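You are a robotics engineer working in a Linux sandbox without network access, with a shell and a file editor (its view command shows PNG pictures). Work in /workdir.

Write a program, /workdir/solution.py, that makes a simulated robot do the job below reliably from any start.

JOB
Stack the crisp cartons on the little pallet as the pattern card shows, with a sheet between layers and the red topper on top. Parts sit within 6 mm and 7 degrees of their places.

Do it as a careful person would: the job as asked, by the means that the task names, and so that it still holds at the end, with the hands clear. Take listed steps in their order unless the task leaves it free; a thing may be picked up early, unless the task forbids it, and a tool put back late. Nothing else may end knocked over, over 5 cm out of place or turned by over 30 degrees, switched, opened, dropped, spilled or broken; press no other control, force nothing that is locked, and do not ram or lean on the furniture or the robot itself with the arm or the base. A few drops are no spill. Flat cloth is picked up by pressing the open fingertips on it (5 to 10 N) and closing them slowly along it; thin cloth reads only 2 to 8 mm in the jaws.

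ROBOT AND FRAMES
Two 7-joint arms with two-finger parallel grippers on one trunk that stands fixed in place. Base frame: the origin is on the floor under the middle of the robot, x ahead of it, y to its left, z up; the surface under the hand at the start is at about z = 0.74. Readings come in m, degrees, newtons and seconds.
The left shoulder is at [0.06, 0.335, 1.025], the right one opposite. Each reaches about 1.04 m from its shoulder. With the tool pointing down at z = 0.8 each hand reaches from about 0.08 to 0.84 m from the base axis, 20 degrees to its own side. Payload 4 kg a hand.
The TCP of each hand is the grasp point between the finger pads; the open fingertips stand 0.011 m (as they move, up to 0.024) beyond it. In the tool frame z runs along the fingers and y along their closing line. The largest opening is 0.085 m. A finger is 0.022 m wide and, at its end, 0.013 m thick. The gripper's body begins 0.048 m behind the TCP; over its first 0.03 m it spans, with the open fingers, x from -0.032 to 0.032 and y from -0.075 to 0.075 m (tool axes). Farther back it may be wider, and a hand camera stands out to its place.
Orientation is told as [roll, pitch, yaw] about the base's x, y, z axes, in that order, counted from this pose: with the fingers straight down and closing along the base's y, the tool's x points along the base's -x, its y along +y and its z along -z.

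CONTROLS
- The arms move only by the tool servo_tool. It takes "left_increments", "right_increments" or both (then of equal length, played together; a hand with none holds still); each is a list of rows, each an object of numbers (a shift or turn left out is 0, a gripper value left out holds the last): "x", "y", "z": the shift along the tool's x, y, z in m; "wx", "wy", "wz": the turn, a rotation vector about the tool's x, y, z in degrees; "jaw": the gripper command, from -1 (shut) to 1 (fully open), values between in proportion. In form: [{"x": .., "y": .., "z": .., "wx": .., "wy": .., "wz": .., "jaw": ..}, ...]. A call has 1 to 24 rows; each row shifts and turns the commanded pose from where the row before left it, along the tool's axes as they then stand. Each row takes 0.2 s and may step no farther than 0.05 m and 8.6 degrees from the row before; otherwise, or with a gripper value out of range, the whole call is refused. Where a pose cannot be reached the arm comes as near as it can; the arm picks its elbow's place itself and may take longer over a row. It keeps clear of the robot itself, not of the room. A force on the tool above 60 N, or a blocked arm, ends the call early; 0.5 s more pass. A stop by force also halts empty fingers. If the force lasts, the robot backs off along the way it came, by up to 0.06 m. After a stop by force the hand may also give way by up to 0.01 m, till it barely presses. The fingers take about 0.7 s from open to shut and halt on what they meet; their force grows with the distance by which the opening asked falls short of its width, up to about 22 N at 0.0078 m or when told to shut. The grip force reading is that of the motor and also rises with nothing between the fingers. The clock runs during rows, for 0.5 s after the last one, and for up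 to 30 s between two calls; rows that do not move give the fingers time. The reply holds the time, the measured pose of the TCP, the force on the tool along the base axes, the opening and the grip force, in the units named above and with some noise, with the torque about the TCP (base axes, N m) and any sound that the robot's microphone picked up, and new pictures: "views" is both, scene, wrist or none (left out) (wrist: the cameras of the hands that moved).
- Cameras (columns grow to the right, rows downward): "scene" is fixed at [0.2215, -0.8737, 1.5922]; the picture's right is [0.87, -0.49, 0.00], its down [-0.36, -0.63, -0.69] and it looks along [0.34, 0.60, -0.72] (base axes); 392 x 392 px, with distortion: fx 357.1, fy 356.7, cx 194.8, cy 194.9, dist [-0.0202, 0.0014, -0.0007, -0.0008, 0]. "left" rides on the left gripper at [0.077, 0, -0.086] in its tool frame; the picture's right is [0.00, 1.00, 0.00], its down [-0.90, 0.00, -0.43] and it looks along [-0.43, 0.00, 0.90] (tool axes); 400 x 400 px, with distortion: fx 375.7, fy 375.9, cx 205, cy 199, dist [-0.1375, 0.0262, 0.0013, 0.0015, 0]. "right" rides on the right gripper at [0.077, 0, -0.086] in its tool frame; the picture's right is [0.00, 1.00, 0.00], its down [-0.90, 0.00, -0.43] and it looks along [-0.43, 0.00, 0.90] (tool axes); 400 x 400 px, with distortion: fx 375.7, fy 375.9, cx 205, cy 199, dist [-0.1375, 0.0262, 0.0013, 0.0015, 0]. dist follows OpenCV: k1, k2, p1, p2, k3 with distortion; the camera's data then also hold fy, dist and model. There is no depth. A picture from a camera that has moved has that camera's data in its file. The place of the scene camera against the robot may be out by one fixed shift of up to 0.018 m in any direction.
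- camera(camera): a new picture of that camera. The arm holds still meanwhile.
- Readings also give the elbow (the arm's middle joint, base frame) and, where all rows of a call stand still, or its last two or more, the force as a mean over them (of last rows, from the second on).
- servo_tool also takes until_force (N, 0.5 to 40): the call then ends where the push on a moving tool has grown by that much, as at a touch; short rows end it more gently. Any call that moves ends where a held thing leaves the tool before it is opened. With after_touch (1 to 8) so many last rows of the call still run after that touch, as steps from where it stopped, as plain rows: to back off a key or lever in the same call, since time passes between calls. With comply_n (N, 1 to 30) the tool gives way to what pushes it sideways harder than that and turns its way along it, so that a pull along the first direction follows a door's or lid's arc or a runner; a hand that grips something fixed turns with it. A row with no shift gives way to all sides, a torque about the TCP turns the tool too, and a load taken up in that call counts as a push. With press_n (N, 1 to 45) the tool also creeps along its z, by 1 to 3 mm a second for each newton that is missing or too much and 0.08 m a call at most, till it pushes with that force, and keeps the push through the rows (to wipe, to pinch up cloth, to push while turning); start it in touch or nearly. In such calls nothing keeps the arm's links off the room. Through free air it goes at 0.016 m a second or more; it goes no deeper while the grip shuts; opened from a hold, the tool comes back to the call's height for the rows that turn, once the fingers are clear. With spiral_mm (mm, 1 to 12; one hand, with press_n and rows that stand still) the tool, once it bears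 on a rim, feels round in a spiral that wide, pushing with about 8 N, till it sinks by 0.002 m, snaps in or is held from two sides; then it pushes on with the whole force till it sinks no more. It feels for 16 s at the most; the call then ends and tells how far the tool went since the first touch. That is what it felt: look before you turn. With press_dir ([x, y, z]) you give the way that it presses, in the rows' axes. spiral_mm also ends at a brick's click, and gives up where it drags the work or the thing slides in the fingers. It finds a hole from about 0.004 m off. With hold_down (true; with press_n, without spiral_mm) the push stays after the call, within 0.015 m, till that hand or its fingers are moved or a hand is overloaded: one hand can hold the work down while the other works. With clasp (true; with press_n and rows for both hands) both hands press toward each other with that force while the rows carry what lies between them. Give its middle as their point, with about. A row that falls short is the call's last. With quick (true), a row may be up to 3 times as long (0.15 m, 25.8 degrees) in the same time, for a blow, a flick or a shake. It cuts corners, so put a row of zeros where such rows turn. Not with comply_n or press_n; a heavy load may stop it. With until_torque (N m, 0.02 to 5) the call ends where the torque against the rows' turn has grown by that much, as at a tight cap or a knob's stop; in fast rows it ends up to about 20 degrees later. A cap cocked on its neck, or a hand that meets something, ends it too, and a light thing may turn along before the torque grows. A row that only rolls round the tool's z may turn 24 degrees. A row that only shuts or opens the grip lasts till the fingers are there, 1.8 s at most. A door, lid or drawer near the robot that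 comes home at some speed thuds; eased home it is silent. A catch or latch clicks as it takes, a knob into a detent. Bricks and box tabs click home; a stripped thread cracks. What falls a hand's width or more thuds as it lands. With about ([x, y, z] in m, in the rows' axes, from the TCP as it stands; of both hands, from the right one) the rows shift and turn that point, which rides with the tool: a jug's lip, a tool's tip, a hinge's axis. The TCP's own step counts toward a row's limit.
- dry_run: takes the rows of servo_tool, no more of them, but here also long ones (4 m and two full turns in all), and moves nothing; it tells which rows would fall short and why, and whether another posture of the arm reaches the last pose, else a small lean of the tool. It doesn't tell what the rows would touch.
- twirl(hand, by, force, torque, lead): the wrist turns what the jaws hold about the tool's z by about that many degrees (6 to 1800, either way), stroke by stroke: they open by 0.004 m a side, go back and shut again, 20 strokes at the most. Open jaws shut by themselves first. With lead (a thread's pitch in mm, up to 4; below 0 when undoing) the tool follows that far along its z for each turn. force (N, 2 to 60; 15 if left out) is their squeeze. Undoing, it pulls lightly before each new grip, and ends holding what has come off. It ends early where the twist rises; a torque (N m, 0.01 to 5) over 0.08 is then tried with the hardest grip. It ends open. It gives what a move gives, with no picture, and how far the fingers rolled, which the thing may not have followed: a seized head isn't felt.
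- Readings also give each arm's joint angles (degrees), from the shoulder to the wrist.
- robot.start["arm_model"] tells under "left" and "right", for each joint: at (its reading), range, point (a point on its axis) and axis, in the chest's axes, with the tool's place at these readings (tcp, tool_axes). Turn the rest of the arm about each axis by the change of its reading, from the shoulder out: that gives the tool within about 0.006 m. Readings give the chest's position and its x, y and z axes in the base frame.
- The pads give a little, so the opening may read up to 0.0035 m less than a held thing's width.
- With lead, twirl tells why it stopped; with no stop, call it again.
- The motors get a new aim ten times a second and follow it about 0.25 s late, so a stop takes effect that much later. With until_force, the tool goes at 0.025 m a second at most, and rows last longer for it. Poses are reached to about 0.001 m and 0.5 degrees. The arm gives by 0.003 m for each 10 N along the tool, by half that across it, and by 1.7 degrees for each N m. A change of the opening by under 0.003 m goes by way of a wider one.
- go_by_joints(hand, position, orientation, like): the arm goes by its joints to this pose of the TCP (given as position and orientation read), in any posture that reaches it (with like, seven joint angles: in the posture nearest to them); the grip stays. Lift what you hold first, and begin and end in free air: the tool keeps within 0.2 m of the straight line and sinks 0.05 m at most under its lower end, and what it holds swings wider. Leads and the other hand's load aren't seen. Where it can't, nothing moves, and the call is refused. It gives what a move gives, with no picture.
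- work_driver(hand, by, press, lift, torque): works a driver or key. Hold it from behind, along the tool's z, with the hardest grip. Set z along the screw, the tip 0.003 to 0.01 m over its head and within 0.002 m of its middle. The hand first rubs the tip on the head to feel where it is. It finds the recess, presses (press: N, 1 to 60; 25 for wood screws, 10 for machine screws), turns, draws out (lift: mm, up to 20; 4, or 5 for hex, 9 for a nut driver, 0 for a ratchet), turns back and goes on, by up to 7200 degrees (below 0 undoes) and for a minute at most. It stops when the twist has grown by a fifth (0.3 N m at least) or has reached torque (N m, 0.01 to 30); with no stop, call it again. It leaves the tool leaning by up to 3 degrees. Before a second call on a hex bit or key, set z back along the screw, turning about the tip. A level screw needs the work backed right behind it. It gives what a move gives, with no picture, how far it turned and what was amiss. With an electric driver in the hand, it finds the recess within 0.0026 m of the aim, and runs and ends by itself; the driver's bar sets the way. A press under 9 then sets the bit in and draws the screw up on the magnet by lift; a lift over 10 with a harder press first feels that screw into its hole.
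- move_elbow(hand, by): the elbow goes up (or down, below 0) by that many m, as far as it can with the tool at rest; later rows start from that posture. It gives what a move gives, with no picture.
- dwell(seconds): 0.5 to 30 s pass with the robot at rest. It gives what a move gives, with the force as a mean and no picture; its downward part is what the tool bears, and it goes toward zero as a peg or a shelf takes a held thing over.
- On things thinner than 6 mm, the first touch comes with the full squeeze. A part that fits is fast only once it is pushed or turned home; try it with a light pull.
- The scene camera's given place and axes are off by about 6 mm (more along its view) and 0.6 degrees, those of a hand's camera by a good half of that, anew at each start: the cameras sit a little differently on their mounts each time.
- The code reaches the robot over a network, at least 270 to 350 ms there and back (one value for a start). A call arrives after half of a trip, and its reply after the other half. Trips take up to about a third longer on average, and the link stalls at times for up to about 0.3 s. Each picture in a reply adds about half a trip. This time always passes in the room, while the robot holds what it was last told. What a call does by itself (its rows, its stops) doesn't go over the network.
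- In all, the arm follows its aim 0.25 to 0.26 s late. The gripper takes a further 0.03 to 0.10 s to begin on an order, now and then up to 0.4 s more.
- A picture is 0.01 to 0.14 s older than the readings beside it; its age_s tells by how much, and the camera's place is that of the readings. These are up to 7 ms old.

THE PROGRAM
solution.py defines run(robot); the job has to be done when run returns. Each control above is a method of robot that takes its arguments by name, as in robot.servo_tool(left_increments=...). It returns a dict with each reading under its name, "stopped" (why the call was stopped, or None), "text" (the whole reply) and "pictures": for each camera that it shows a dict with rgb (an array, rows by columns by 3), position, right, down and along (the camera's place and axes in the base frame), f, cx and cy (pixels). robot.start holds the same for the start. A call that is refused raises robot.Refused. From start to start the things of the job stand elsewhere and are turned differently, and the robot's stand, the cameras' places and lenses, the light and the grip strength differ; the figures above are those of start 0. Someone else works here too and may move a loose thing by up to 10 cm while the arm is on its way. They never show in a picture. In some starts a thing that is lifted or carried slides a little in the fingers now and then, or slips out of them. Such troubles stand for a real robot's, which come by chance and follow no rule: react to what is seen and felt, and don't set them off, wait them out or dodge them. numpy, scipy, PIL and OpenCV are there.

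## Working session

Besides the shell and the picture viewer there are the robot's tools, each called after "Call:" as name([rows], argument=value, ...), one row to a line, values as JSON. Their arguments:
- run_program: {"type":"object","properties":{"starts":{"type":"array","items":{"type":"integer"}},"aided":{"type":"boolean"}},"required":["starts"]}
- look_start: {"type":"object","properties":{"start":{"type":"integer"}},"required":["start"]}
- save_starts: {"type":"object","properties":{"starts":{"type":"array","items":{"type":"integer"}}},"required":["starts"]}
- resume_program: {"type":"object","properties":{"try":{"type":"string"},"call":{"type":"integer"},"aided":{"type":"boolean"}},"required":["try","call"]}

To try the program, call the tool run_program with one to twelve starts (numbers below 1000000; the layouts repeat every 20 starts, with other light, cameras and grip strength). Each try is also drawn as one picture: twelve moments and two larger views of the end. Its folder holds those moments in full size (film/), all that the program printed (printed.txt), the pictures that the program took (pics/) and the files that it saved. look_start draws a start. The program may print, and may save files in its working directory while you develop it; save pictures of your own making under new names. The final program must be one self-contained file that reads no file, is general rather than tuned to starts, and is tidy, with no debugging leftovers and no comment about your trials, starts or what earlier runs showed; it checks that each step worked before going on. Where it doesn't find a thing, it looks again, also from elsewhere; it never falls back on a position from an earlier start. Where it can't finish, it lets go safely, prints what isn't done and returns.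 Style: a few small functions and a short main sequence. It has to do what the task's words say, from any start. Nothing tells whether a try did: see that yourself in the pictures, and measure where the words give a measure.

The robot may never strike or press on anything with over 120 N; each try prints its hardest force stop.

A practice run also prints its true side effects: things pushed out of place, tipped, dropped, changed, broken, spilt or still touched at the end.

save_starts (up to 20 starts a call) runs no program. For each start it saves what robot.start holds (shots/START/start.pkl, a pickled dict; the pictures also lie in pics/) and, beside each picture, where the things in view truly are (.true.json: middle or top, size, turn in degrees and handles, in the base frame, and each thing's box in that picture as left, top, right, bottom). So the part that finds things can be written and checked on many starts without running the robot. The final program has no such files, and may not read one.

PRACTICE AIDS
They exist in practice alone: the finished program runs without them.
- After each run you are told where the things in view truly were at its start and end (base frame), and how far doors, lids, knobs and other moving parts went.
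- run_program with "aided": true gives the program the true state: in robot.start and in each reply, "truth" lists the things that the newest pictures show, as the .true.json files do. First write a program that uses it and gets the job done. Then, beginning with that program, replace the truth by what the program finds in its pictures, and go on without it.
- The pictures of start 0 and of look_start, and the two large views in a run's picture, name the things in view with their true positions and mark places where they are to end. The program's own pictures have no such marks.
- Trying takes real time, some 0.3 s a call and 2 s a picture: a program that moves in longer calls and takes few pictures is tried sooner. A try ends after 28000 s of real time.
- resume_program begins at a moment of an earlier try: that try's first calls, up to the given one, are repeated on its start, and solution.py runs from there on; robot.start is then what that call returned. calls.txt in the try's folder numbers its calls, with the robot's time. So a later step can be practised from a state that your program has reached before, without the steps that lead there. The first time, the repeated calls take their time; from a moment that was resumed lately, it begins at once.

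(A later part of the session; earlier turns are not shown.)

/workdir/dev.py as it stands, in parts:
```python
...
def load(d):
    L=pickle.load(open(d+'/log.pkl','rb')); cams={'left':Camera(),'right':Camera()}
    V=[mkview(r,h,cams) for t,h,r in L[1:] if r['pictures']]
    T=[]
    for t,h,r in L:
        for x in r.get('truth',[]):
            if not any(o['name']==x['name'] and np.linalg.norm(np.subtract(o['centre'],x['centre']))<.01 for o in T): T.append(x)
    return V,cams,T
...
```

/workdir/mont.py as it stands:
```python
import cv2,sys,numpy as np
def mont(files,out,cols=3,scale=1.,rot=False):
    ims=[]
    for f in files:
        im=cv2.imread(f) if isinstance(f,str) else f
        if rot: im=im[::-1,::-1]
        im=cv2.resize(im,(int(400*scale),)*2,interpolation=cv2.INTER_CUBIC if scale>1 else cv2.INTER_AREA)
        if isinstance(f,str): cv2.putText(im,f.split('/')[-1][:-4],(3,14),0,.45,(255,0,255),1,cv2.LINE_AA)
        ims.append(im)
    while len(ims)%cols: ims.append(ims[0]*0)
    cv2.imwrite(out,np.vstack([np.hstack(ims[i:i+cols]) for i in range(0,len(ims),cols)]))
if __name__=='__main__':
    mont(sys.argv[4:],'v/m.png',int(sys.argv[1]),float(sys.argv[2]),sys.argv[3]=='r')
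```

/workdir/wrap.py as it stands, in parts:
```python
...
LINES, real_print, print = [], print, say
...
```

```bash
cd /workdir; export OMP_NUM_THREADS=1; ls runs/035_start3354/pics | tail -5; ls runs/035_start3354/film; python3 - <<'E'
import pickle
L=pickle.load(open('runs/035_start3354/log.pkl','rb'))
for n,name,k,r in L:
    if r and n in (342,343): print(n,r['text'][:900]); print()
    if r and n in (331,335,340,353,379) and r.get('truth'):
        for t in r['truth']:
            if 'sheet' in t['name'] or 'green' in t['name']: print(n,t['name'],t['centre'],t['yaw'],t['tilt'])
E
```

```text
924_left.png
926_left.json
926_left.png
928_left.json
928_left.png
00_0s.png
01_55s.png
02_135s.png
03_261s.png
04_411s.png
05_643s.png
06_961s.png
07_1188s.png
08_1472s.png
09_1943s.png
10_2402s.png
11_2819s.png
331 tier sheet [0.421, -0.21, 0.839] 180.0 0
331 green crisp carton [0.447, -0.155, 0.874] 179.0 0
331 green crisp carton [0.393, -0.265, 0.874] -180.0 0
331 green crisp carton [0.473, -0.237, 0.874] 91.0 0
331 green crisp carton [0.365, -0.181, 0.874] -90.0 0
331 tier sheet [0.558, -0.185, 0.801] -90.0 137
335 tier sheet [0.421, -0.21, 0.839] 180.0 0
335 green crisp carton [0.447, -0.155, 0.874] 179.0 0
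335 green crisp carton [0.393, -0.265, 0.874] -180.0 0
335 green crisp carton [0.473, -0.237, 0.874] 91.0 0
335 green crisp carton [0.365, -0.181, 0.874] -90.0 0
335 tier sheet [0.558, -0.185, 0.801] -90.0 137
340 tier sheet [0.421, -0.21, 0.839] 180.0 0
340 green crisp carton [0.443, -0.155, 0.874] -179.0 0
340 green crisp carton [0.393, -0.265, 0.874] 180.0 0
340 green crisp carton [0.47, -0.236, 0.874] 90.0 0
340 green crisp carton [0.365, -0.181, 0.874] -90.0 0
340 tier sheet [0.556, -0.184, 0.804] -93.0 135
342 clock: 831.1
left_position: [0.4183, 0.5998, 1.0807]
left_orientation: [0.0, 0.1, 150.5]
left_force: [1.3, 0.1, -0.6]
left_ft_torque: [0.0, 0.0, 0.03]
left_grip_width: 0.0853
left_gripper_force: 0.1
left_joint angles: [-41.9, 19.1, -6.8, 77.0, 2.1, 84.0, 64.7]
left_elbow: [0.1565, 0.4261, 1.423]
right_position: [0.5793, -0.1301, 1.0491]
right_orientation: [43.6, -34.8, -148.8]
right_force: [0.8, 0.1, 0.4]
right_ft_torque: [0.0, 0.0, 0.0]
right_grip_width: 0.0029
right_gripper_force: 32.1
right_joint angles: [53.0, 67.3, 68.3, 27.8, -6.5, 117.5, 37.8]
right_elbow: [0.3023, -0.0233, 1.1788]
right hand out of reach, approached as far as the arm can: row 6 (row 6: joint 6 at its end (1 is at the shoulder); short by 0.006 m and 3.0 degrees)
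right joints allow a turn about the tool's z of: [210.0, -140.0]
chest position: [0.0001, 0.0001, 1.0248]
chest axes: [[1.0, 0.0, 0.0], [0.0, 1.0, 0.0], [

343 clock: 833.4
left_position: [0.4183, 0.5999, 1.0806]
left_orientation: [0.0, 0.1, 150.5]
left_force: [-0.2, -0.3, 0.4]
left_ft_torque: [-0.02, 0.03, 0.0]
left_grip_width: 0.0853
left_gripper_force: 0.1
left_joint angles: [-41.9, 19.1, -6.8, 77.0, 2.1, 84.0, 64.8]
left_elbow: [0.1565, 0.4261, 1.423]
right_position: [0.602, -0.2052, 1.0987]
right_orientation: [7.9, -16.7, -137.9]
right_force: [-0.4, -0.2, 0.4]
right_ft_torque: [0.05, 0.0, -0.02]
right_grip_width: 0.0029
right_gripper_force: 32.2
right_joint angles: [25.1, 48.8, 22.3, 25.2, -1.0, 117.9, 34.3]
right_elbow: [0.353, -0.2017, 1.3014]
right joints allow a turn about the tool's z of: [210.0, -140.0]
chest position: [0.0001, 0.0001, 1.0248]
chest axes: [[1.0, -0.0001, 0.0], [0.0001, 1.0, 0.0], [0.0, 0.0, 1.0]]

353 tier sheet [0.421, -0.21, 0.839] 180.0 0
353 green crisp carton [0.442, -0.155, 0.874] -180.0 0
353 green crisp carton [0.39, -0.264, 0.874] -180.0 0
353 green crisp carton [0.467, -0.235, 0.874] 91.0 0
353 green crisp carton [0.365, -0.181, 0.874] -90.0 0
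353 tier sheet [0.555, -0.188, 0.798] -90.0 140
379 tier sheet [0.421, -0.21, 0.839] 180.0 0
379 green crisp carton [0.442, -0.155, 0.874] -180.0 0
379 green crisp carton [0.39, -0.264, 0.874] -180.0 0
379 green crisp carton [0.467, -0.235, 0.874] 91.0 0
379 green crisp carton [0.365, -0.181, 0.874] -90.0 0
379 tier sheet [0.555, -0.188, 0.798] -90.0 140
```

View /workdir/runs/035_start3354/film.png

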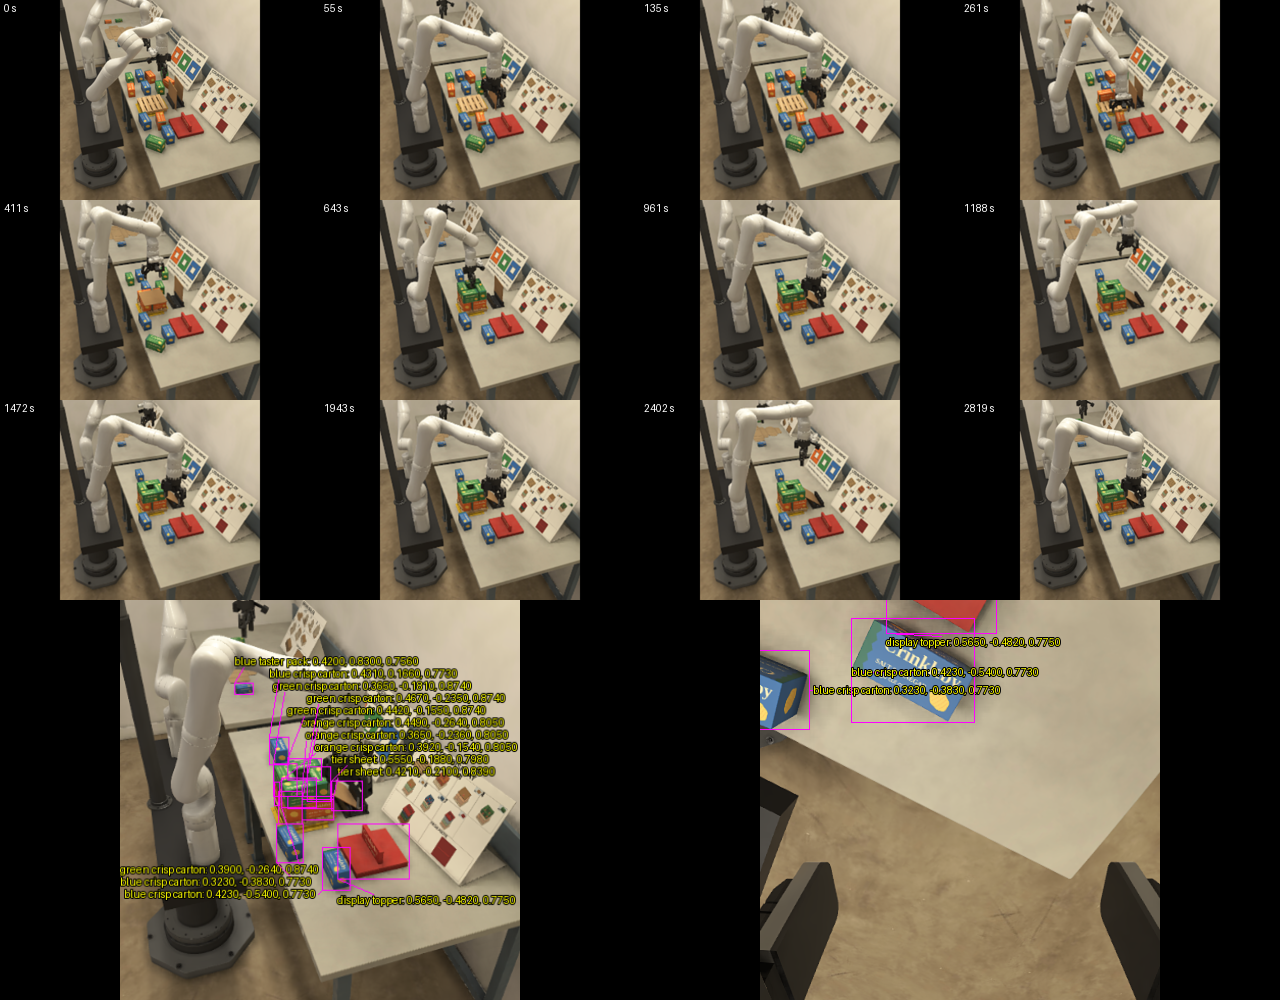

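```bash
cd /workdir; cat src/b_vision.py
```

```text
# ---------------------------------------------------------------- seeing

# Hue, saturation and brightness (against the table's) after white balance.
TINTS = {"orange": ((9, 26), (0.30, 1), (0.2, 9)), "green": ((95, 190), (0.16, 1), (0.15, 9)),
         "blue": ((200, 235), (0.25, 1), (0.15, 9)), "band": ((150, 200), (0.16, 1), (0.15, 9)),
         "topper": ((-12, 8), (0.40, 1), (0.2, 9)), "sheet": ((23, 34), (0.34, 0.58), (0.2, 1.15)),
         "pallet": ((27, 50), (0.12, 0.42), (0.85, 9))}
EDGE_CONTRAST = 3.0
STILL_THERE = 0.58                         # the share of a known thing's edges that must be borne out
BLANK = 0.05                               # the busyness under which a surface bears no print
SLIDE = (0.025, 0.002, 0.03, 0, 0.5, 0)    # how far a held thing is followed (m and radians)
BENCH = ((0.12, 0.82), (-0.85, 0.55))      # the part of the table that is searched
CELL = 0.003
FINGER_ROW = 300                           # below it, the open fingers take up much of the picture


class Camera:
    """A hand camera: its place on the tool, and what is learnt of its mount's error and its colour of grey."""

    def __init__(self, place):
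        self.place, self.mount = place, np.eye(4)
        self.greys = []

    def learn_grey(self, rgb):
        pixels = rgb[:240:4, ::4].reshape(-1, 3) + 1.0
        top = pixels.max(1)
        grey = pixels[(pixels.min(1) > 0.5 * top) & (top > 110) & (top < 254)]
        if len(self.greys) < 8 and len(grey) > 500:
            self.greys.append(np.median(grey, axis=0))

    @property
    def grey(self):
        return np.median(self.greys, axis=0) if self.greys else np.full(3, 190.0)


class View:
    """One picture of a hand camera."""

    def __init__(self, picture, camera, tool, opening):
        self.camera, self.tool, self.lens = camera, tool, picture
        self.rgb = cv2.GaussianBlur(np.float32(picture["rgb"]), (0, 0), 0.7)
        self.given = frame(*apply(tool, camera.place))
        self.given[:3, :3] = np.transpose([picture[axis] for axis in ("right", "down", "along")])
        self.fingers = boxes_at(tool, finger_shape(opening))
        self.masks = {}
        camera.learn_grey(self.rgb)

    @property
    def pose(self):
        return self.given @ self.camera.mount

    def project(self, points):
        local = apply(inv(self.pose), points)
        depth = np.maximum(local[..., 2], 1e-3)
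        x, y = np.clip(local[..., 0] / depth, -1.2, 1.2), np.clip(local[..., 1] / depth, -1.2, 1.2)
        k1, k2, p1, p2, k3 = self.lens["dist"]
        r2 = x * x + y * y
        radial = 1 + r2 * (k1 + r2 * (k2 + r2 * k3))
        u = x * radial + 2 * p1 * x * y + p2 * (r2 + 2 * x * x)
        v = y * radial + 2 * p2 * x * y + p1 * (r2 + 2 * y * y)
        return np.stack([self.lens["f"] * u + self.lens["cx"],
                         self.lens["fy"] * v + self.lens["cy"]], -1)

    def shows(self, points, obstacles=()):
        pixels, eye = self.project(points), self.pose[:3, 3]
        seen = ((pixels > 4) & (pixels < np.array(self.rgb.shape[1::-1]) - 5)).all(1)
        low = seen & (pixels[:, 1] > self.lens["cy"])
        seen[low] = ~hidden(eye, 2 * points[low] - eye, self.fingers, 0.001)
        seen[seen] = ~hidden(eye, points[seen], obstacles, 0.0007)
        return seen

    def tinted(self, name):
        """Where the picture has this tint, or may have it under a glare that cuts off red and green."""
        low, high = np.transpose(TINTS[name])
        cut, found = self.rgb > 248, False
        for glare in (0, 0.12, 0.24):
            hsv = cv2.cvtColor(np.float32(self.rgb * (1 + cut * (glare, glare / 2, 0)) / self.camera.grey),
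                               cv2.COLOR_RGB2HSV)
            hsv[..., 0] = (hsv[..., 0] + 30) % 360 - 30
            found = found | ((hsv >= low) & (hsv <= high)).all(-1)
        return found & ~cut.all(-1)

    def mask(self, kind):
        """Where the picture has this kind's colour; a carton's print counts as carton."""
        if kind not in self.masks:
            mask = self.tinted(kind)
            if kind in COLOURS:
                mask = ndimage.binary_closing(np.pad(mask | self.tinted("band"), 3, "edge"),
                                              iterations=2)[3:-3, 3:-3]
                mask = ndimage.binary_fill_holes(mask)
            elif kind == "sheet":
                mask = ndimage.maximum_filter(mask, 3)    # seen edge-on, it is only a line
            self.masks[kind] = np.float32(mask)
        return self.masks[kind]


def sample(image, pixels):
    flat = np.float32(pixels).reshape(-1, 2)
    padded = np.pad(flat, ((0, 512 - len(flat) % 512), (0, 0))).reshape(-1, 512, 2)
    values = cv2.remap(image, padded, None, cv2.INTER_LINEAR, borderMode=cv2.BORDER_REPLICATE)
    return values.reshape(-1, *image.shape[2:])[:len(flat)].reshape(*pixels.shape[:-1], *image.shape[2:])


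def visible_edges(thing, view, obstacles):
    middles, spans, faces = EDGES[thing.kind]
    rays = apply(inv(thing.pose), view.pose[:3, 3]) - middles
    middles, spans = apply(thing.pose, middles), spans @ thing.pose[:3, :3].T
    keep = view.shows(middles) & ((rays * faces).max(1) > 0.07 * np.linalg.norm(rays, axis=1))
    if thing.kind == "sheet":
        keep &= middles[:, 2] > TABLE + RACK_HEIGHT
    keep[keep] = ~hidden(view.pose[:3, 3], middles[keep], thing.boxes(), -0.0002)
    for end in (-0.35, 0.35):
        keep[keep] = view.shows((middles + end * spans)[keep], obstacles)
    keep &= np.linalg.norm(view.project(middles + spans) - view.project(middles), axis=1) > 3
    return middles[keep], spans[keep]


def edge_offsets(view, middles, spans, reach):
    """Normals of the edge pieces in the picture, and how far along them a real edge lies."""
    along = view.project(middles[:, None] + np.linspace(-0.35, 0.35, 5)[:, None] * spans[:, None])
    normals = (along[:, -1] - along[:, 0]) @ [[0, 1], [-1, 0]]
    normals /= np.linalg.norm(normals, axis=1, keepdims=True)
    steps = np.arange(-reach - 1, reach + 1.1, 0.5)
    profile = sample(view.rgb, along[:, :, None] + steps[:, None] * normals[:, None, None]).mean(1)
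    slope = np.linalg.norm(profile[:, 2:] - profile[:, :-2], axis=-1)
    before, here, after, steps = slope[:, :-2], slope[:, 1:-1], slope[:, 2:], steps[2:-2]
    peaks = (here >= before) & (here > after) & (here > EDGE_CONTRAST)
    best = (np.arange(len(here)), (peaks * np.sqrt(here) * np.exp(-(steps / reach) ** 2)).argmax(1))
    fine = (after - before)[best] / np.maximum((2 * here - before - after)[best], 1e-6)
    return normals, np.where(peaks[best], steps[best[1]] + 0.25 * fine, np.nan)


def edge_equations(thing, view, obstacles, reach):
    """Offsets of the edges, and their change with a nudge of the thing and of the camera."""
    middles, spans = visible_edges(thing, view, obstacles)
    if len(middles) == 0:
        return np.zeros(0), np.zeros((0, 6)), np.zeros((0, 6))
    zoom = max(1, 0.25 / np.linalg.norm(view.pose[:3, 3] - thing.place))
    normals, offsets = edge_offsets(view, middles, spans, round(2 * reach * zoom) / 2)
    normals, offsets = normals / zoom, offsets / zoom
    moved = view.project(middles[:, None] + 1e-5 * np.eye(3)) - view.project(middles)[:, None]
    pull = np.einsum("nij,nj->ni", moved, normals) / 1e-5
    rates = []
    for pose in (thing.pose, view.pose):
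        local = pull @ pose[:3, :3]
        rates.append(np.hstack([local, np.cross(apply(inv(pose), middles), local)]))
    return offsets, rates[0], -rates[1]


def resting(thing):
    """The nudges that keep a thing on its support: two shifts and a turn about the vertical."""
    axes = thing.pose[:3, :3]
    return np.transpose([[*axes[0], 0, 0, 0], [*axes[1], 0, 0, 0], [0, 0, 0, *axes[2]]])


def gripped(thing):
    """The nudges that the fingers leave to a held thing."""
    return np.eye(6)[:, [0, 1, 2, 4]]


def free(thing):
    return np.eye(6)


def sideways(thing):
    """The shift by which the fingers give way."""
    return np.eye(6)[:, [1]]


def fit(things, views, others=(), reaches=(6, 4, 3, 2, 2), freedom=resting, cameras=()):
    """Move the things (and the cameras' mounts) till their edges match the pictures."""
    for reach in reaches:
        ways = [freedom(thing) for thing in things]
        starts = np.cumsum([0] + [way.shape[1] for way in ways] + [6] * len(cameras))
        rows, offsets = [], []
        for i, thing in enumerate(things):
            near = [other for other in [*things, *others]
                    if np.linalg.norm(other.place - thing.place) < 0.3]
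            obstacles = boxes_of(near, but=thing)
            for view in views:
                offset, by_thing, by_camera = edge_equations(thing, view, obstacles, reach)
                row = np.zeros((len(offset), starts[-1]))
                row[:, starts[i]:starts[i + 1]] = by_thing @ ways[i]
                if view.camera in cameras:
                    first = starts[len(things) + cameras.index(view.camera)]
                    row[:, first:first + 6] = by_camera
                rows.append(row[np.isfinite(offset)])
                offsets.append(offset[np.isfinite(offset)])
        step = np.split(robust_solve(np.vstack(rows), np.concatenate(offsets), reach / 4), starts[1:])
        for thing, way, part in zip(things, ways, step):
            thing.pose = nudged(thing.pose, way @ part)
        for camera, part in zip(cameras, step[len(things):]):
            camera.mount = nudged(camera.mount, part)


def silhouette(view, things):
    covered = np.zeros(view.rgb.shape[:2], np.float32)
    for thing in things:
        points = thing.edges()
        if view.shows(points).any():
            cv2.fillConvexPoly(covered, cv2.convexHull(np.int32(view.project(points) + 0.5)), 1)
    return covered


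def aim(camera, cartons, views):
    """Turns the camera's mount till the cartons' outlines fall on their colours."""
    scores, reach = 0, 18
    for view, colour in itertools.product(views, COLOURS):
        if view.camera is camera:
            model = silhouette(view, [thing for thing in cartons if thing.kind == colour])
            scores += cv2.matchTemplate(view.mask(colour), model[reach:-reach, reach:-reach], cv2.TM_CCORR)
    down, right = np.subtract(np.unravel_index(scores.argmax(), scores.shape), reach) / views[0].lens["f"]
    camera.mount = nudged(camera.mount, (0, 0, 0, down, -right, 0))


def robust_solve(rows, offsets, scale):
    step, damping = np.zeros(rows.shape[1]), 2000 * np.eye(rows.shape[1])
    for width in (4 * scale, 2 * scale, scale, scale):
        weighted = rows.T / (1 + ((offsets - rows @ step) / width) ** 2)
        step = np.linalg.solve(weighted @ rows + damping, weighted @ offsets)
    return step


def support(thing, views, others):
    """The visible edge pieces that the pictures bear out: their lead over the rest, and their share."""
    if thing.kind == "sheet" and len(views) > 1 and blankness(thing, views, others) < 0.25:
        return -np.inf, 0
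    obstacles = boxes_of(others, but=thing)
    offsets = np.concatenate([edge_equations(thing, view, obstacles, 2.5)[0] for view in views])
    hits = np.sum(np.abs(np.nan_to_num(offsets, nan=9)) < 1.3)
    return 2 * hits - len(offsets), hits / max(len(offsets), 10)


def busyness(view, lines):
    """How much the colour changes from point to point along each of these lines."""
    shades = np.log(sample(view.rgb, view.project(lines)) + 10)
    return np.linalg.norm(np.diff(shades, axis=1), axis=-1).mean(1)


def blankness(sheet, views, others):
    """The share of the sheet's face that is seen to be blank, less the share seen to bear print."""
    grid = np.meshgrid(np.linspace(-0.06, 0.06, 48), np.linspace(-0.06, 0.06, 7), 0)
    lines = apply(sheet.pose, np.stack(grid, -1).reshape(-1, 16, 3))
    obstacles, votes = boxes_of(others, but=sheet), np.zeros(len(lines))
    for view in views:
        ray = view.pose[:3, 3] - sheet.place
        seen = view.shows(lines[:, ::5].reshape(-1, 3), obstacles).reshape(-1, 4).all(1)
        votes += seen * np.sign(BLANK - busyness(view, lines)) * (ray @ sheet.pose[:3, 2]) ** 2 / (ray @ ray)
    return np.sign(votes).mean()


def edge_field(view):
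    """How clearly the picture has an edge near each pixel, and which way (as a doubled angle)."""
    dx, dy = (cv2.Sobel(view.rgb, -1, *order) / 8 for order in ((1, 0), (0, 1)))
    field = np.dstack([(dx * dx - dy * dy).sum(-1), 2 * (dx * dy).sum(-1)])
    return cv2.GaussianBlur(field / ((dx * dx + dy * dy).sum(-1, keepdims=True) + 30), (0, 0), 2.5)


def after_nudges(thing, points, twists):
    """Where these points of the thing would be after each of the nudges."""
    return apply(thing.pose, points @ Rotation.from_rotvec(-twists[:, 3:]).as_matrix() + twists[:, None, :3])


def edge_matches(thing, views, others, twists):
    """How well the thing's edges match the pictures after each of these nudges."""
    scores = np.zeros(len(twists))
    for view in views:
        middles, spans = visible_edges(thing, view, boxes_of(others, but=thing))
        if len(middles):
            ends = [apply(inv(thing.pose), middles + end * spans) for end in (0, 0.1)]
            here, ahead = (view.project(after_nudges(thing, end, twists)) for end in ends)
            across = 2 * np.arctan2(*np.moveaxis(ahead - here, -1, 0))
            field = sample(edge_field(view), here)
            scores += (field[..., 0] * np.cos(across) - field[..., 1] * np.sin(across)).sum(1)
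    return scores


def locate(thing, views, others, freedom=resting, spread=(0.02, 0.02, 0.3)):
    """Fits the thing, if need be after a search round its supposed pose.

    Gives the share of its visible edges that the pictures bear out."""
    others = [other for other in others if other is not thing]

    def trial(pose):
        twin = Thing(thing.kind, pose)
        fit([twin], views, others, (4, 3, 2, 2), freedom)
        return *support(twin, views, others), twin.pose

    trials = [trial(thing.pose)]
    if trials[0][0] < 22 or trials[0][1] < 0.85:
        nudges = np.random.default_rng(0).uniform(-1, 1, (12000 // len(views), len(spread)))
        twists = nudges * spread @ freedom(thing).T
        scores = edge_matches(thing, views, others, twists)
        for _ in range(6 if len(views) < 3 else 2):
            best = scores.argmax()
            trials.append(trial(nudged(thing.pose, twists[best])))
            scores[np.abs(nudges - nudges[best])[:, [0, -2, -1]].max(1) < 0.15] = -np.inf
    _, share, thing.pose = max(trials, key=lambda result: result[0])
    return share


def print_of(view, blur):
    """The picture's print, without slow changes of light and sheen."""
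    return cv2.GaussianBlur(view.rgb, (0, 0), blur) - cv2.GaussianBlur(view.rgb, (0, 0), 3 * blur)


def match_print(thing, points, then, pixels, now, scales):
    """Searches ever more finely for the pose at which these points look as those pixels did then."""
    twin, random, centre = Thing(thing.kind, thing.pose), np.random.default_rng(0), points.mean(0)
    for scale in scales:
        twists = random.uniform(-scale, scale, (5000 if scale == 1 else 500, 6)) * SLIDE
        twists[0] = 0
        twists[:, :3] += centre - Rotation.from_rotvec(twists[:, 3:]).apply(centre)
        known = sample(print_of(then, 2 + 7 * scale), pixels)
        seen = sample(print_of(now, 2 + 7 * scale), now.project(after_nudges(twin, points, twists)))
        known, seen = known - known.mean(0), seen - seen.mean(1, keepdims=True)
        alike = (known * seen).sum((1, 2)) / np.sqrt((known ** 2).sum() * (seen ** 2).sum((1, 2)) + 1)
        twin.pose = nudged(twin.pose, twists[alike.argmax()])
    return alike.max(), twin.pose


def follow_slide(thing, then, pose_then, now):
    """Moves a held thing till its print looks now as it did then. Gives how alike they are."""
    middle, size = thing.shape[-1]
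    grid = np.meshgrid(np.linspace(-0.44, 0.44, 36), np.linspace(-0.37, 0.37, 16), 0.5)
    points = middle + np.stack(grid, -1).reshape(-1, 3) * size
    pixels = then.project(apply(pose_then, points))
    shown = np.maximum(pixels, now.project(apply(thing.pose, points)))[:, 1] < 350
    matches = []
    for coarsest in (3, 1, 0):
        matches.append(match_print(thing, points[shown], then, pixels[shown], now, 0.6 ** np.arange(coarsest, 8)))
        if matches[-1][0] > 0.95:
            break
    alike, thing.pose = max(matches, key=lambda match: match[0])
    return alike


def follow_edges(thing, then, pose_then, now):
    """Moves a held thing without print as its edges have moved. Gives how well they fit now."""
    first = Thing(thing.kind, pose_then)
    locate(first, [then], [], gripped, (0.004, 0.003, 0.004, 0.03))
    bias = inv(pose_then) @ first.pose
    thing.pose = thing.pose @ bias
    fit([thing], [now], [], (8, 5), sideways)
    share = locate(thing, [now], [], gripped, (0.02, 0.001, 0.025, 0.3))
    thing.pose = thing.pose @ inv(bias)
    return share


def bench_grid(height):
    xs, ys = (np.arange(low, high, CELL) for low, high in BENCH)
    return np.stack(np.meshgrid(xs, ys, [height], indexing="ij"), -1)[:, :, 0]


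def colour_map(kind, views, height, others):
    """On a level plane over the bench: the share of the views that see this kind's colour."""
    grid = bench_grid(height)
    points = grid.reshape(-1, 3)
    votes, voters = np.zeros(len(points)), np.zeros(len(points))
    tall = [(at, half) for at, half in boxes_of(others)
            if at[2, 3] + np.abs(at[2, :3]) @ half > height + 0.01]
    for view in views:
        seen = view.shows(points, tall)
        votes[seen] += sample(view.mask(kind), view.project(points[seen]))
        voters += seen
    return np.float32((votes / (voters + 0.1)) ** 2).reshape(grid.shape[:2])


def outline_kernel(thing):
    """Positive on the thing's footprint, negative on a rim round it."""
    span = np.arange(-45, 46) * CELL
    points = np.stack(np.meshgrid(span, span, [0], indexing="ij"), -1)[:, :, 0]
    columns = [(shifted(at, z=-at[2, 3]), half + np.abs(at[2, :3])) for at, half in thing.boxes()]
    gap = distance(points, columns)
    inside, rim = gap < CELL / 2, (gap >= CELL / 2) & (gap < 0.014)
    return np.float32(inside / inside.sum() - rim / rim.sum())


def guesses(kind, lie, height, views, others, count):
    """The likeliest places for a thing that lies like this, by its colour at this height."""
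    colours, yaws = colour_map(kind, views, height, others), np.arange(0, 180, 5)
    scores = np.array([cv2.filter2D(colours, -1, outline_kernel(Thing(kind, frame(yaw=yaw) @ lie)),
                                    borderType=cv2.BORDER_CONSTANT) for yaw in yaws])
    best, found = scores.max(0), []
    best[distance(bench_grid(height), boxes_of(others)) < 0.002] = 0
    while len(found) < count and best.max() > 0.15:
        i, j = np.unravel_index(best.argmax(), best.shape)
        at = frame(BENCH[0][0] + i * CELL, BENCH[1][0] + j * CELL, yaw=yaws[scores[:, i, j].argmax()])
        found.append(Thing(kind, at @ lie))
        best[distance(bench_grid(height), found[-1].boxes()) < 0.024] = 0
    return found


def evidence(kind, view, others):
    """For each pixel: whether it speaks for a further thing of this kind, and how far one can see."""
    score = view.mask(kind) * (2 - 0.9 * silhouette(view, [other for other in others if other.kind == kind])) - 1
    score[[0, -1]] = score[:, [0, -1]] = score[FINGER_ROW:] = 0
    eye = view.pose[:3, 3]
    depths = [np.where(silhouette(view, [other]), np.linalg.norm(other.place - eye), 2) for other in others]
    return cv2.GaussianBlur(score, (0, 0), 1.5, borderType=cv2.BORDER_REPLICATE), np.float32(np.min(depths, 0))


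def apparent_sizes(view, points, areas):
    rays = view.pose[:3, 3] - points
    return np.maximum((rays * areas).sum(-1), 0) / (rays * rays).sum(-1) ** 1.5


def coverage(thing, scored, obstacles, twists):
    """The sum of the pixels' scores within the thing's outline, after each of these nudges."""
    middle, size = thing.shape[0]
    patches, areas = box_faces(size, max(size) / 5)
    points = after_nudges(thing, patches + middle, twists)
    areas = after_nudges(thing, patches + middle + areas, twists) - points
    total = 10 * np.minimum(np.minimum(points[..., 2] - TABLE, distance(points, obstacles)).min(1), 0)
    for view, score, depth in scored:
        pixels = view.project(points)
        seen = np.linalg.norm(points - view.pose[:3, 3], axis=-1) < sample(depth, pixels)
        total += (apparent_sizes(view, points, areas) * sample(score, pixels) * seen).sum(1)
    return total


def strays(kind, views, others, count):
    """The likeliest poses for a thing that has fallen and may lie in any way."""
    scored = [(view, *evidence(kind, view, others)) for view in views]
    grid = np.stack([bench_grid(height)[::4, ::4] for height in TABLE + np.arange(0.01, 0.26, 0.012)])
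    seen = sum(sample(score, view.project(grid)) for view, score, _ in scored)
    likely = ndimage.gaussian_filter(np.maximum(seen, 0) * (distance(grid, boxes_of(others)) > 0), 2)
    for seed in range(count):
        thing = Thing(kind, frame(*grid.reshape(-1, 3)[likely.argmax()]))
        likely[np.linalg.norm(grid - thing.place, axis=-1) < 0.03] = 0
        near = [entry for entry in scored if entry[0].shows(thing.place + 0.05 * (np.eye(3) - 0.4)).any()]
        obstacles = boxes_of(other for other in others if np.linalg.norm(other.place - thing.place) < 0.17)
        best = differential_evolution(
            lambda twists: -coverage(thing, near, obstacles, twists.T), [(-0.06, 0.06)] * 3 + [(-1.7, 1.7)] * 3,
            maxiter=30, popsize=25, recombination=0.9, mutation=(0.3, 0.9), tol=0, polish=False,
            seed=seed, updating="deferred", vectorized=True)
        pose = nudged(thing.pose, best.x)
        if pose[2, 2] < 0:
            pose = pose @ frame(z=2 * thing.shape[0][0][2], roll=180)
        for turn in (frame(), frame(roll=90) if kind in COLOURS else frame(yaw=90)):
            find = Thing(kind, pose @ turn)
            fit([find], views, others, (10, 8, 6, 5), free)
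            yield locate(find, views, others, free, (0.008,) * 3 + (0.1,) * 3), find


def lettering(carton, views, others):
    """Above zero if the carton's bold name is where it should be: on its top and high on its sides."""
    along, across = np.linspace(-0.025, 0.025, 20)[:, None] * (1, 0, 0), np.linspace(-1, 1, 5)[:, None, None]
    strips = {1: np.vstack([0.005 * across + height for height in (0.0155, -0.0155)]) * (0, 0, 1),
              2: 0.015 * across * (0, 1, 0)}
    total = 0
    for view, axis, side in itertools.product(views, strips, (-1, 1)):
        normal = side * np.eye(3)[axis]
        lines = apply(carton.pose, along + strips[axis] + normal * CARTON / 2)
        ray = apply(inv(carton.pose), view.pose[:3, 3]) - normal * CARTON / 2
        facing = ray @ normal / np.linalg.norm(ray) - 0.3
        if facing > 0 and view.shows(lines.reshape(-1, 3), boxes_of(others, but=carton)).all():
            busy = busyness(view, lines) + 0.001
            ratio = busy[:5].mean() / busy[5:].mean() if axis == 1 else (busy.mean() / BLANK) ** side
            total += np.log(ratio) * (facing / (ray @ ray)) ** 2
    return total


def still_there(thing, views, others):
    """Whether the pictures bear out a known thing; its pose is brought up to date."""
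    for _ in range(6):
        before, share = thing.place, locate(thing, views, others)
        if share > 0.9 or np.linalg.norm(thing.place - before) < 0.008:
            break
    if share > STILL_THERE:
        face_up(thing, views, others)
    return share > STILL_THERE


def face_up(thing, views, others):
    """A carton's outline doesn't tell its top from its bottom; its print does."""
    if thing.kind in COLOURS and lettering(thing, views, others) < -1:
        thing.pose = thing.pose @ frame(roll=180)
```

```bash
cd /workdir; cat src/a_geom.py
```

```text
"""Stack the crisp cartons on the pallet as the pattern card shows.

Everything is found with the hand cameras: colours give rough places, and a fit of each thing's
edges gives exact ones (and the error of the cameras' mounts). Lengths are in m, angles in degrees.
"""
import itertools
from collections import namedtuple
from contextlib import suppress
from functools import lru_cache, partial

import cv2
import numpy as np
from scipy import ndimage
from scipy.optimize import differential_evolution, linear_sum_assignment
from scipy.spatial.transform import Rotation

TABLE = 0.74
CARTON = np.array([0.1036, 0.0494, 0.066])
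SHEET = np.array([0.158, 0.158, 0.003])
PALLET_HEIGHT = 0.032
RACK_HEIGHT = 0.04
TOPPER_PLATE = 0.0203
TOPPER_HEIGHT = 0.071
SKIRT = 0.0185    # how far the topper slips down over the top layer

# The pattern card: pinwheels of four, bottom to top; the middle one is mirrored.
LAYERS = (("orange", 1), ("green", -1), ("blue", 1))
COLOURS = tuple(colour for colour, _ in LAYERS)
PINWHEEL = (0.0275, 0.0548)

# Boxes (middle, size) in each thing's own frame.
SHAPES = {colour: [((0, 0, 0), CARTON)] for colour in COLOURS}
SHAPES["sheet"] = [((0, 0, 0), SHEET)]
SHAPES["pallet"] = [((0, 0.0355 * i, 0), (0.170, 0.028, 0)) for i in range(-2, 3)]
SHAPES["rack"] = [((0, y, RACK_HEIGHT / 2), (0.16, 0.006, RACK_HEIGHT)) for y in (-0.035, -0.025, 0.025, 0.035)]
SHAPES["topper"] = [((0, 0, TOPPER_PLATE / 2), (0.172, 0.172, TOPPER_PLATE)),
                    ((0, 0, (TOPPER_HEIGHT + TOPPER_PLATE) / 2),
                     (0.140, 0.014, TOPPER_HEIGHT - TOPPER_PLATE))]

FINGERS_DOWN = np.diag([-1.0, 1.0, -1.0, 1.0])


# ---------------------------------------------------------------- geometry

def frame(x=0.0, y=0.0, z=0.0, roll=0.0, pitch=0.0, yaw=0.0):
    matrix = np.eye(4)
    matrix[:3, :3] = Rotation.from_euler("xyz", [roll, pitch, yaw], degrees=True).as_matrix()
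    matrix[:3, 3] = x, y, z
    return matrix


def angles(matrix):
    return Rotation.from_matrix(matrix[:3, :3]).as_euler("xyz", degrees=True)


def inv(matrix):
    return np.linalg.inv(matrix)


def apply(matrix, points):
    return np.asarray(points) @ matrix[:3, :3].T + matrix[:3, 3]


def nudged(matrix, twist):
    """The frame after a shift and a turn (radians) along its own axes."""
    step = frame(*twist[:3])
    step[:3, :3] = Rotation.from_rotvec(twist[3:]).as_matrix()
    return matrix @ step


def shifted(matrix, x=0.0, y=0.0, z=0.0):
    return frame(x, y, z) @ matrix


def backed(tool, way):
    return tool @ frame(z=-way)


def boxes_at(pose, shape):
    """Boxes as (frame, half size)."""
    boxes = []
    for middle, size in shape:
        at = pose.copy()
        at[:3, 3] = apply(pose, middle)
        boxes.append((at, np.array(size) / 2))
    return boxes


def box_edges(shape, spacing):
    """Short pieces of all edges of these boxes: middles, spans and the ways their faces look."""
    middles, spans, faces = [], [], []
    for middle, size in shape:
        for axis in np.flatnonzero(size):
            count = int(np.ceil(size[axis] / spacing))
            steps = [np.unique([-side / 2, side / 2]) for side in size]
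            steps[axis] = ((np.arange(count) + 0.5) / count - 0.5) * size[axis]
            for point in itertools.product(*steps):
                middles.append(np.add(middle, point))
                spans.append(np.eye(3)[axis] * size[axis] / count)
                faces.append(np.where(np.less(point, 0), -1, 1) * (np.arange(3) != axis))
    return np.array(middles), np.array(spans), np.array(faces)


def box_faces(size, spacing):
    """Patches of a box's faces: their middles, and their outward normals times their areas."""
    middles, areas = [], []
    for axis, side in itertools.product(range(3), (-1, 1)):
        counts = np.where(np.arange(3) == axis, 1, np.ceil(np.divide(size, spacing)))
        steps = [((np.arange(count) + 0.5) / count - 0.5) * length for count, length in zip(counts, size)]
        steps[axis] = [side * size[axis] / 2]
        middles += itertools.product(*steps)
        areas += [side * np.eye(3)[axis] * np.prod(size / counts) / size[axis]] * int(counts.prod())
    return np.array(middles), np.array(areas)


def distance(points, boxes):
    """Distance of each point from the nearest box, below zero inside."""
    nearest = np.full(np.shape(points)[:-1], 1.0)
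    for at, half in boxes:
        out = np.abs((points - at[:3, 3]) @ at[:3, :3]) - half
        gap = np.linalg.norm(np.maximum(out, 0), axis=-1) + np.minimum(out.max(-1), 0)
        nearest = np.minimum(nearest, gap)
    return nearest


def hidden(eye, points, boxes, grow):
    """Which points lie behind one of the boxes, seen from the eye."""
    result = np.zeros(len(points), bool)
    rays = points - eye
    end = 1 - 4 * max(grow, 0) / np.linalg.norm(rays, axis=1)
    for at, half in boxes:
        start = ((eye - at[:3, 3]) @ at[:3, :3])[:, None]
        rate = at[:3, :3].T @ rays.T + 1e-12
        reach = np.maximum(half + grow, 0)[:, None]
        one, other = (-reach - start) / rate, (reach - start) / rate
        enter, leave = np.minimum(one, other).max(0), np.maximum(one, other).min(0)
        result |= (enter < leave) & (enter < end) & (leave > 0)
    return result


def fingertip(opening):
    """How far the fingertips stand beyond the TCP."""
    return np.sqrt(0.0575 ** 2 - (opening / 2 - 0.0055) ** 2) - 0.033


def finger_shape(opening):
    tip, shape = fingertip(opening), []
    for side in (-1, 1):
        shape += [((0, side * (opening / 2 + 0.0065), tip - 0.019), (0.022, 0.013, 0.038)),
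                  ((0, side * (opening / 2 + 0.018), tip - 0.067), (0.038, 0.032, 0.054))]
    return shape


def hand_shape(opening):
    return finger_shape(opening) + [
        ((0, 0, -0.095), (0.076, 0.130, 0.070)),        # gripper body
        ((0, 0, -0.240), (0.096, 0.096, 0.240)),        # wrist
        ((0.072, 0, -0.096), (0.064, 0.036, 0.048)),    # camera
        ((0.060, 0, -0.152), (0.040, 0.096, 0.036)),    # housing above the camera
        ((-0.048, 0, -0.100), (0.024, 0.030, 0.040))]   # plug


EDGES = {kind: box_edges(shape, 0.012) for kind, shape in SHAPES.items()}


class Thing:
    def __init__(self, kind, pose):
        self.kind, self.pose = kind, pose
        self.shape = SHAPES[kind]
        self.tried = []    # the grips that have been tried on it

    @property
    def place(self):
        return self.pose[:3, 3]

    def boxes(self):
        return boxes_at(self.pose, self.shape)

    def edges(self):
        return apply(self.pose, EDGES[self.kind][0])


def boxes_of(things, but=None):
    return [box for thing in things if thing is not but for box in thing.boxes()]
```

```bash
cd /workdir; for d in runs/*_start*; do if grep -q "left the fingers\|slid far\|slid too" $d/printed.txt 2>/dev/null; then echo "$d chaos=$(grep -c 'test drop' $d/printed.txt) $(grep -o 'the [a-z]* part left the fingers' $d/printed.txt | awk '{print $2}' | tr '\n' ' ') | $(grep -o 'The stack is complete\|Not done.*' $d/printed.txt | cut -c1-90)"; fi; done; ls -d runs/*_start* | wc -l; cat dev.py; df -h . | tail -1
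```

```text
runs/009_start0 chaos=0  | Not done: development cap
runs/009_start8 chaos=0  | Not done: development cap: {'orange': 2}
runs/011_start221 chaos=0 green  | The stack is complete
runs/011_start372 chaos=0 sheet  | Not done: development cap: {'sheet': 1}
runs/011_start416 chaos=0 blue  | The stack is complete
runs/012_start286 chaos=0 sheet  | The stack is complete
runs/013_start508 chaos=0  | The stack is complete
runs/013_start513 chaos=0 sheet  | Not done: development cap: {'sheet': 1}
runs/013_start520 chaos=0 blue  | The stack is complete
runs/013_start584 chaos=0  | The stack is complete
runs/014_start600 chaos=1 sheet  | Not done: development cap: {'sheet': 1}
runs/014_start601 chaos=1 sheet  | Not done: development cap: {'sheet': 1}
runs/014_start602 chaos=2 orange orange  | Not done: development cap: {'orange': 1}
runs/014_start603 chaos=1 sheet  | Not done: development cap: {'sheet': 1}
runs/014_start604 chaos=3 orange green  | Not done: development cap: {'green': 1}
runs/014_start609 chaos=1 sheet  | Not done: development cap: {'sheet': 1}
runs/014_start610 chaos=1 sheet  | Not done: development cap: {'sheet': 1}
runs/014_start611 chaos=3 orange green  | Not done: development cap: {'green': 1}
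runs/014_start613 chaos=2 orange orange  | Not done: development cap: {'orange': 1}
runs/014_start614 chaos=1 sheet  | Not done: development cap: {'sheet': 1}
runs/014_start617 chaos=3 orange orange orange  | Not done: development cap: {'orange': 1}
runs/014_start619 chaos=1 sheet  | Not done: development cap: {'sheet': 1}
runs/015_start1000 chaos=0 sheet  | The stack is complete
runs/015_start1126 chaos=0 topper  | The stack is complete
runs/015_start1189 chaos=0 green  | Not done: the green level and all above it; no way was found to bring a green part
runs/015_start1210 chaos=0 sheet  | The stack is complete
runs/016_start700 chaos=2 sheet  | Not done: development stop
runs/016_start702 chaos=2  | Not done: development stop
runs/016_start709 chaos=2  | Not done: development stop
runs/016_start714 chaos=2  | Not done: development cap
runs/016_start719 chaos=2  | Not done: development stop
runs/017_start720 chaos=2 blue blue  | The stack is complete
runs/017_start721 chaos=1 green  | The stack is complete
runs/017_start725 chaos=1 orange  | Not done: development cap
runs/017_start726 chaos=2 orange orange  | Not done: development cap
runs/017_start728 chaos=2 blue blue  | Not done: the blue level and all above it; it stays out of place
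runs/017_start730 chaos=2 orange orange  | Not done: development cap: {'orange': 1}
runs/017_start732 chaos=0  | The stack is complete
runs/018_start725 chaos=3 orange sheet green  | The stack is complete
runs/018_start726 chaos=2 green green  | Not done: development cap
runs/018_start727 chaos=1 orange  | The stack is complete
runs/018_start728 chaos=2 green green  | Not done: development cap
runs/018_start730 chaos=2 orange blue  | Not done: development cap
runs/018_start733 chaos=3 orange orange orange  | Not done: development cap
runs/018_start735 chaos=3 orange orange  | The stack is complete
runs/018_start736 chaos=3 orange sheet green  | The stack is complete
runs/019_start741 chaos=3 orange orange orange  | Not done: development cap
runs/019_start742 chaos=3 orange sheet green  | The stack is complete
runs/019_start746 chaos=1 green  | Not done: development cap: {'green': 1}
runs/019_start748 chaos=1 green  | Not done: development cap
runs/019_start750 chaos=3 orange orange green  | The stack is complete
runs/019_start753 chaos=3 orange green sheet  | The stack is complete
runs/019_start755 chaos=3 orange green green  | The stack is complete
runs/019_start758 chaos=3 orange green blue  | The stack is complete
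runs/020_start800 chaos=0 green  | The stack is complete
runs/020_start801 chaos=0 green  | The stack is complete
runs/020_start802 chaos=0  | The stack is complete
runs/020_start803 chaos=0 sheet  | The stack is complete
runs/020_start804 chaos=0 blue  | The stack is complete
runs/020_start805 chaos=0  | The stack is complete
runs/027_start2092 chaos=0 green  | The stack is complete
runs/028_start3231 chaos=0 green  | Not done: the green level and all above it; the green part wasn't gripped as meant
runs/035_start3354 chaos=0 sheet  | Not done: development cap
runs/035_start3396 chaos=0 sheet  | The stack is complete
172
import pickle,glob,time,sys
for f in sorted(glob.glob('/workdir/src/[abcd]_*.py')): exec(open(f).read())
from mont import mont
Camera.__init__.__defaults__=((.0768,0,-.085),)
def mkview(r,h,cams):
    return View(r['pictures'][h],cams[h],frame(*r[h+'_position'],*r[h+'_orientation'])@FINGERS_DOWN,r[h+'_grip_width'])
def load(d):
    L=pickle.load(open(d+'/log.pkl','rb')); cams={'left':Camera(),'right':Camera()}
    V=[mkview(r,h,cams) for t,h,r in L[1:] if r['pictures']]
    T=[]
    for t,h,r in L:
        for x in r.get('truth',[]):
            if not any(o['name']==x['name'] and np.linalg.norm(np.subtract(o['centre'],x['centre']))<.01 for o in T): T.append(x)
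    return V,cams,T
def kindof(t):
    w=t['name'].split()
    return w[0] if w[-1]=='carton' else w[-1]
def err(th,T):
    c=[t for t in T if kindof(t)==th.kind]
    t=min(c,key=lambda t:np.linalg.norm(th.place[:2]-t['centre'][:2]))
    yaw=np.degrees(np.arctan2(th.pose[1,0],th.pose[0,0]))
    return np.r_[(th.place[:2]-t['centre'][:2])*1e3,(yaw-t['yaw']+90)%180-90]
def draw(v,things,scale=2):
    im=cv2.resize(v.lens['rgb'][...,::-1],None,fx=scale,fy=scale,interpolation=cv2.INTER_CUBIC)
    for th in things:
        m,s=visible_edges(th,v,boxes_of(things,but=th))
        if not len(m): continue
        n,o=edge_offsets(v,m,s,2.5)
        for a,b,oo in zip(v.project(m-.25*s),v.project(m+.25*s),o):
            cv2.line(im,*[tuple(np.int32(((q+.5)*scale-.5)*16)) for q in (a,b)],(0,255,0) if abs(oo)<1.3 else (255,0,255),1,cv2.LINE_AA,4)
    return im
def locs(d,free=None,kind=None):
    L=pickle.load(open(d+'/log.pkl','rb')); P=[]; out=[]
    for n,name,k,r in L:
        if r and r.get('pictures'): P.append((n,r))
        if name=='locate' and free in (None,k['free']) and kind in (None,k['kind']):
            V=[]
            for m,r in P[-k['n']:]:
                h=list(r['pictures'])[0]; c=Camera(); c.mount=k['mount']; c.greys=[k['grey']]*8
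                V.append(mkview(r,h,{h:c})); V[-1].reply=r; V[-1].side=h
            out.append((n,k,V))
    return out
def follows(d):
    L=pickle.load(open(d+'/log.pkl','rb')); out=[]; then=None; prev=None
    for n,name,k,r in L:
        if r and r.get('pictures'):
            h=list(r['pictures'])[0]; w=r[h+'_grip_width']
            if w<.052 and (prev is None or prev>.052): then=r
            prev=w; now=r
        if name=='follow':
            c=Camera(); c.mount=k['mount']; c.greys=[k['grey']]*8
            V=[mkview(x,h,{h:c}) for x in (then,now)]; V[0].reply=then; V[1].reply=now
            out.append((n,k,*V))
    return out
def calls(d,a,b):
    for n,name,k,r in pickle.load(open(d+'/log.pkl','rb')):
        if r and a<=n<=b:
            h='left' if 'left_increments' in k else 'right'
            print(n,h[0],len(k.get(h+'_increments',[])),{x:y for x,y in k.items() if 'incr' not in x},r[h+'_position'],r[h+'_orientation'],r[h+'_grip_width'],r[h+'_gripper_force'],r[h+'_force'],(r['stopped'] or '')[:60],r.get('heard',''))
class Replay:
    """Bench whose looks come from a log."""
    def __init__(s,d):
        s.L=[r for n,name,k,r in pickle.load(open(d+'/log.pkl','rb')) if r and r.get('pictures')]
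        from tr import start
        s.start=start(0); s.i=0; s.T=[]
        for r in s.L[:16]:
            for x in r.get('truth',[]):
                if not any(o['name']==x['name'] and np.linalg.norm(np.subtract(o['centre'],x['centre']))<.01 for o in s.T): s.T.append(x)
        s.bench=b=Bench(s); s.V=[]
        def look_from(arm,*a):
            r=s.L[s.i]; s.i+=1; assert arm.side in r['pictures'],'no such picture'
            s.V.append(mkview(r,arm.side,{arm.side:arm.camera})); s.V[-1].reply=r; return s.V[-1]
        b.look_from=look_from
        for a in b.arms: a.set_fingers=lambda o:None
/dev/vda        252G  7.9G   74G  10% /
```

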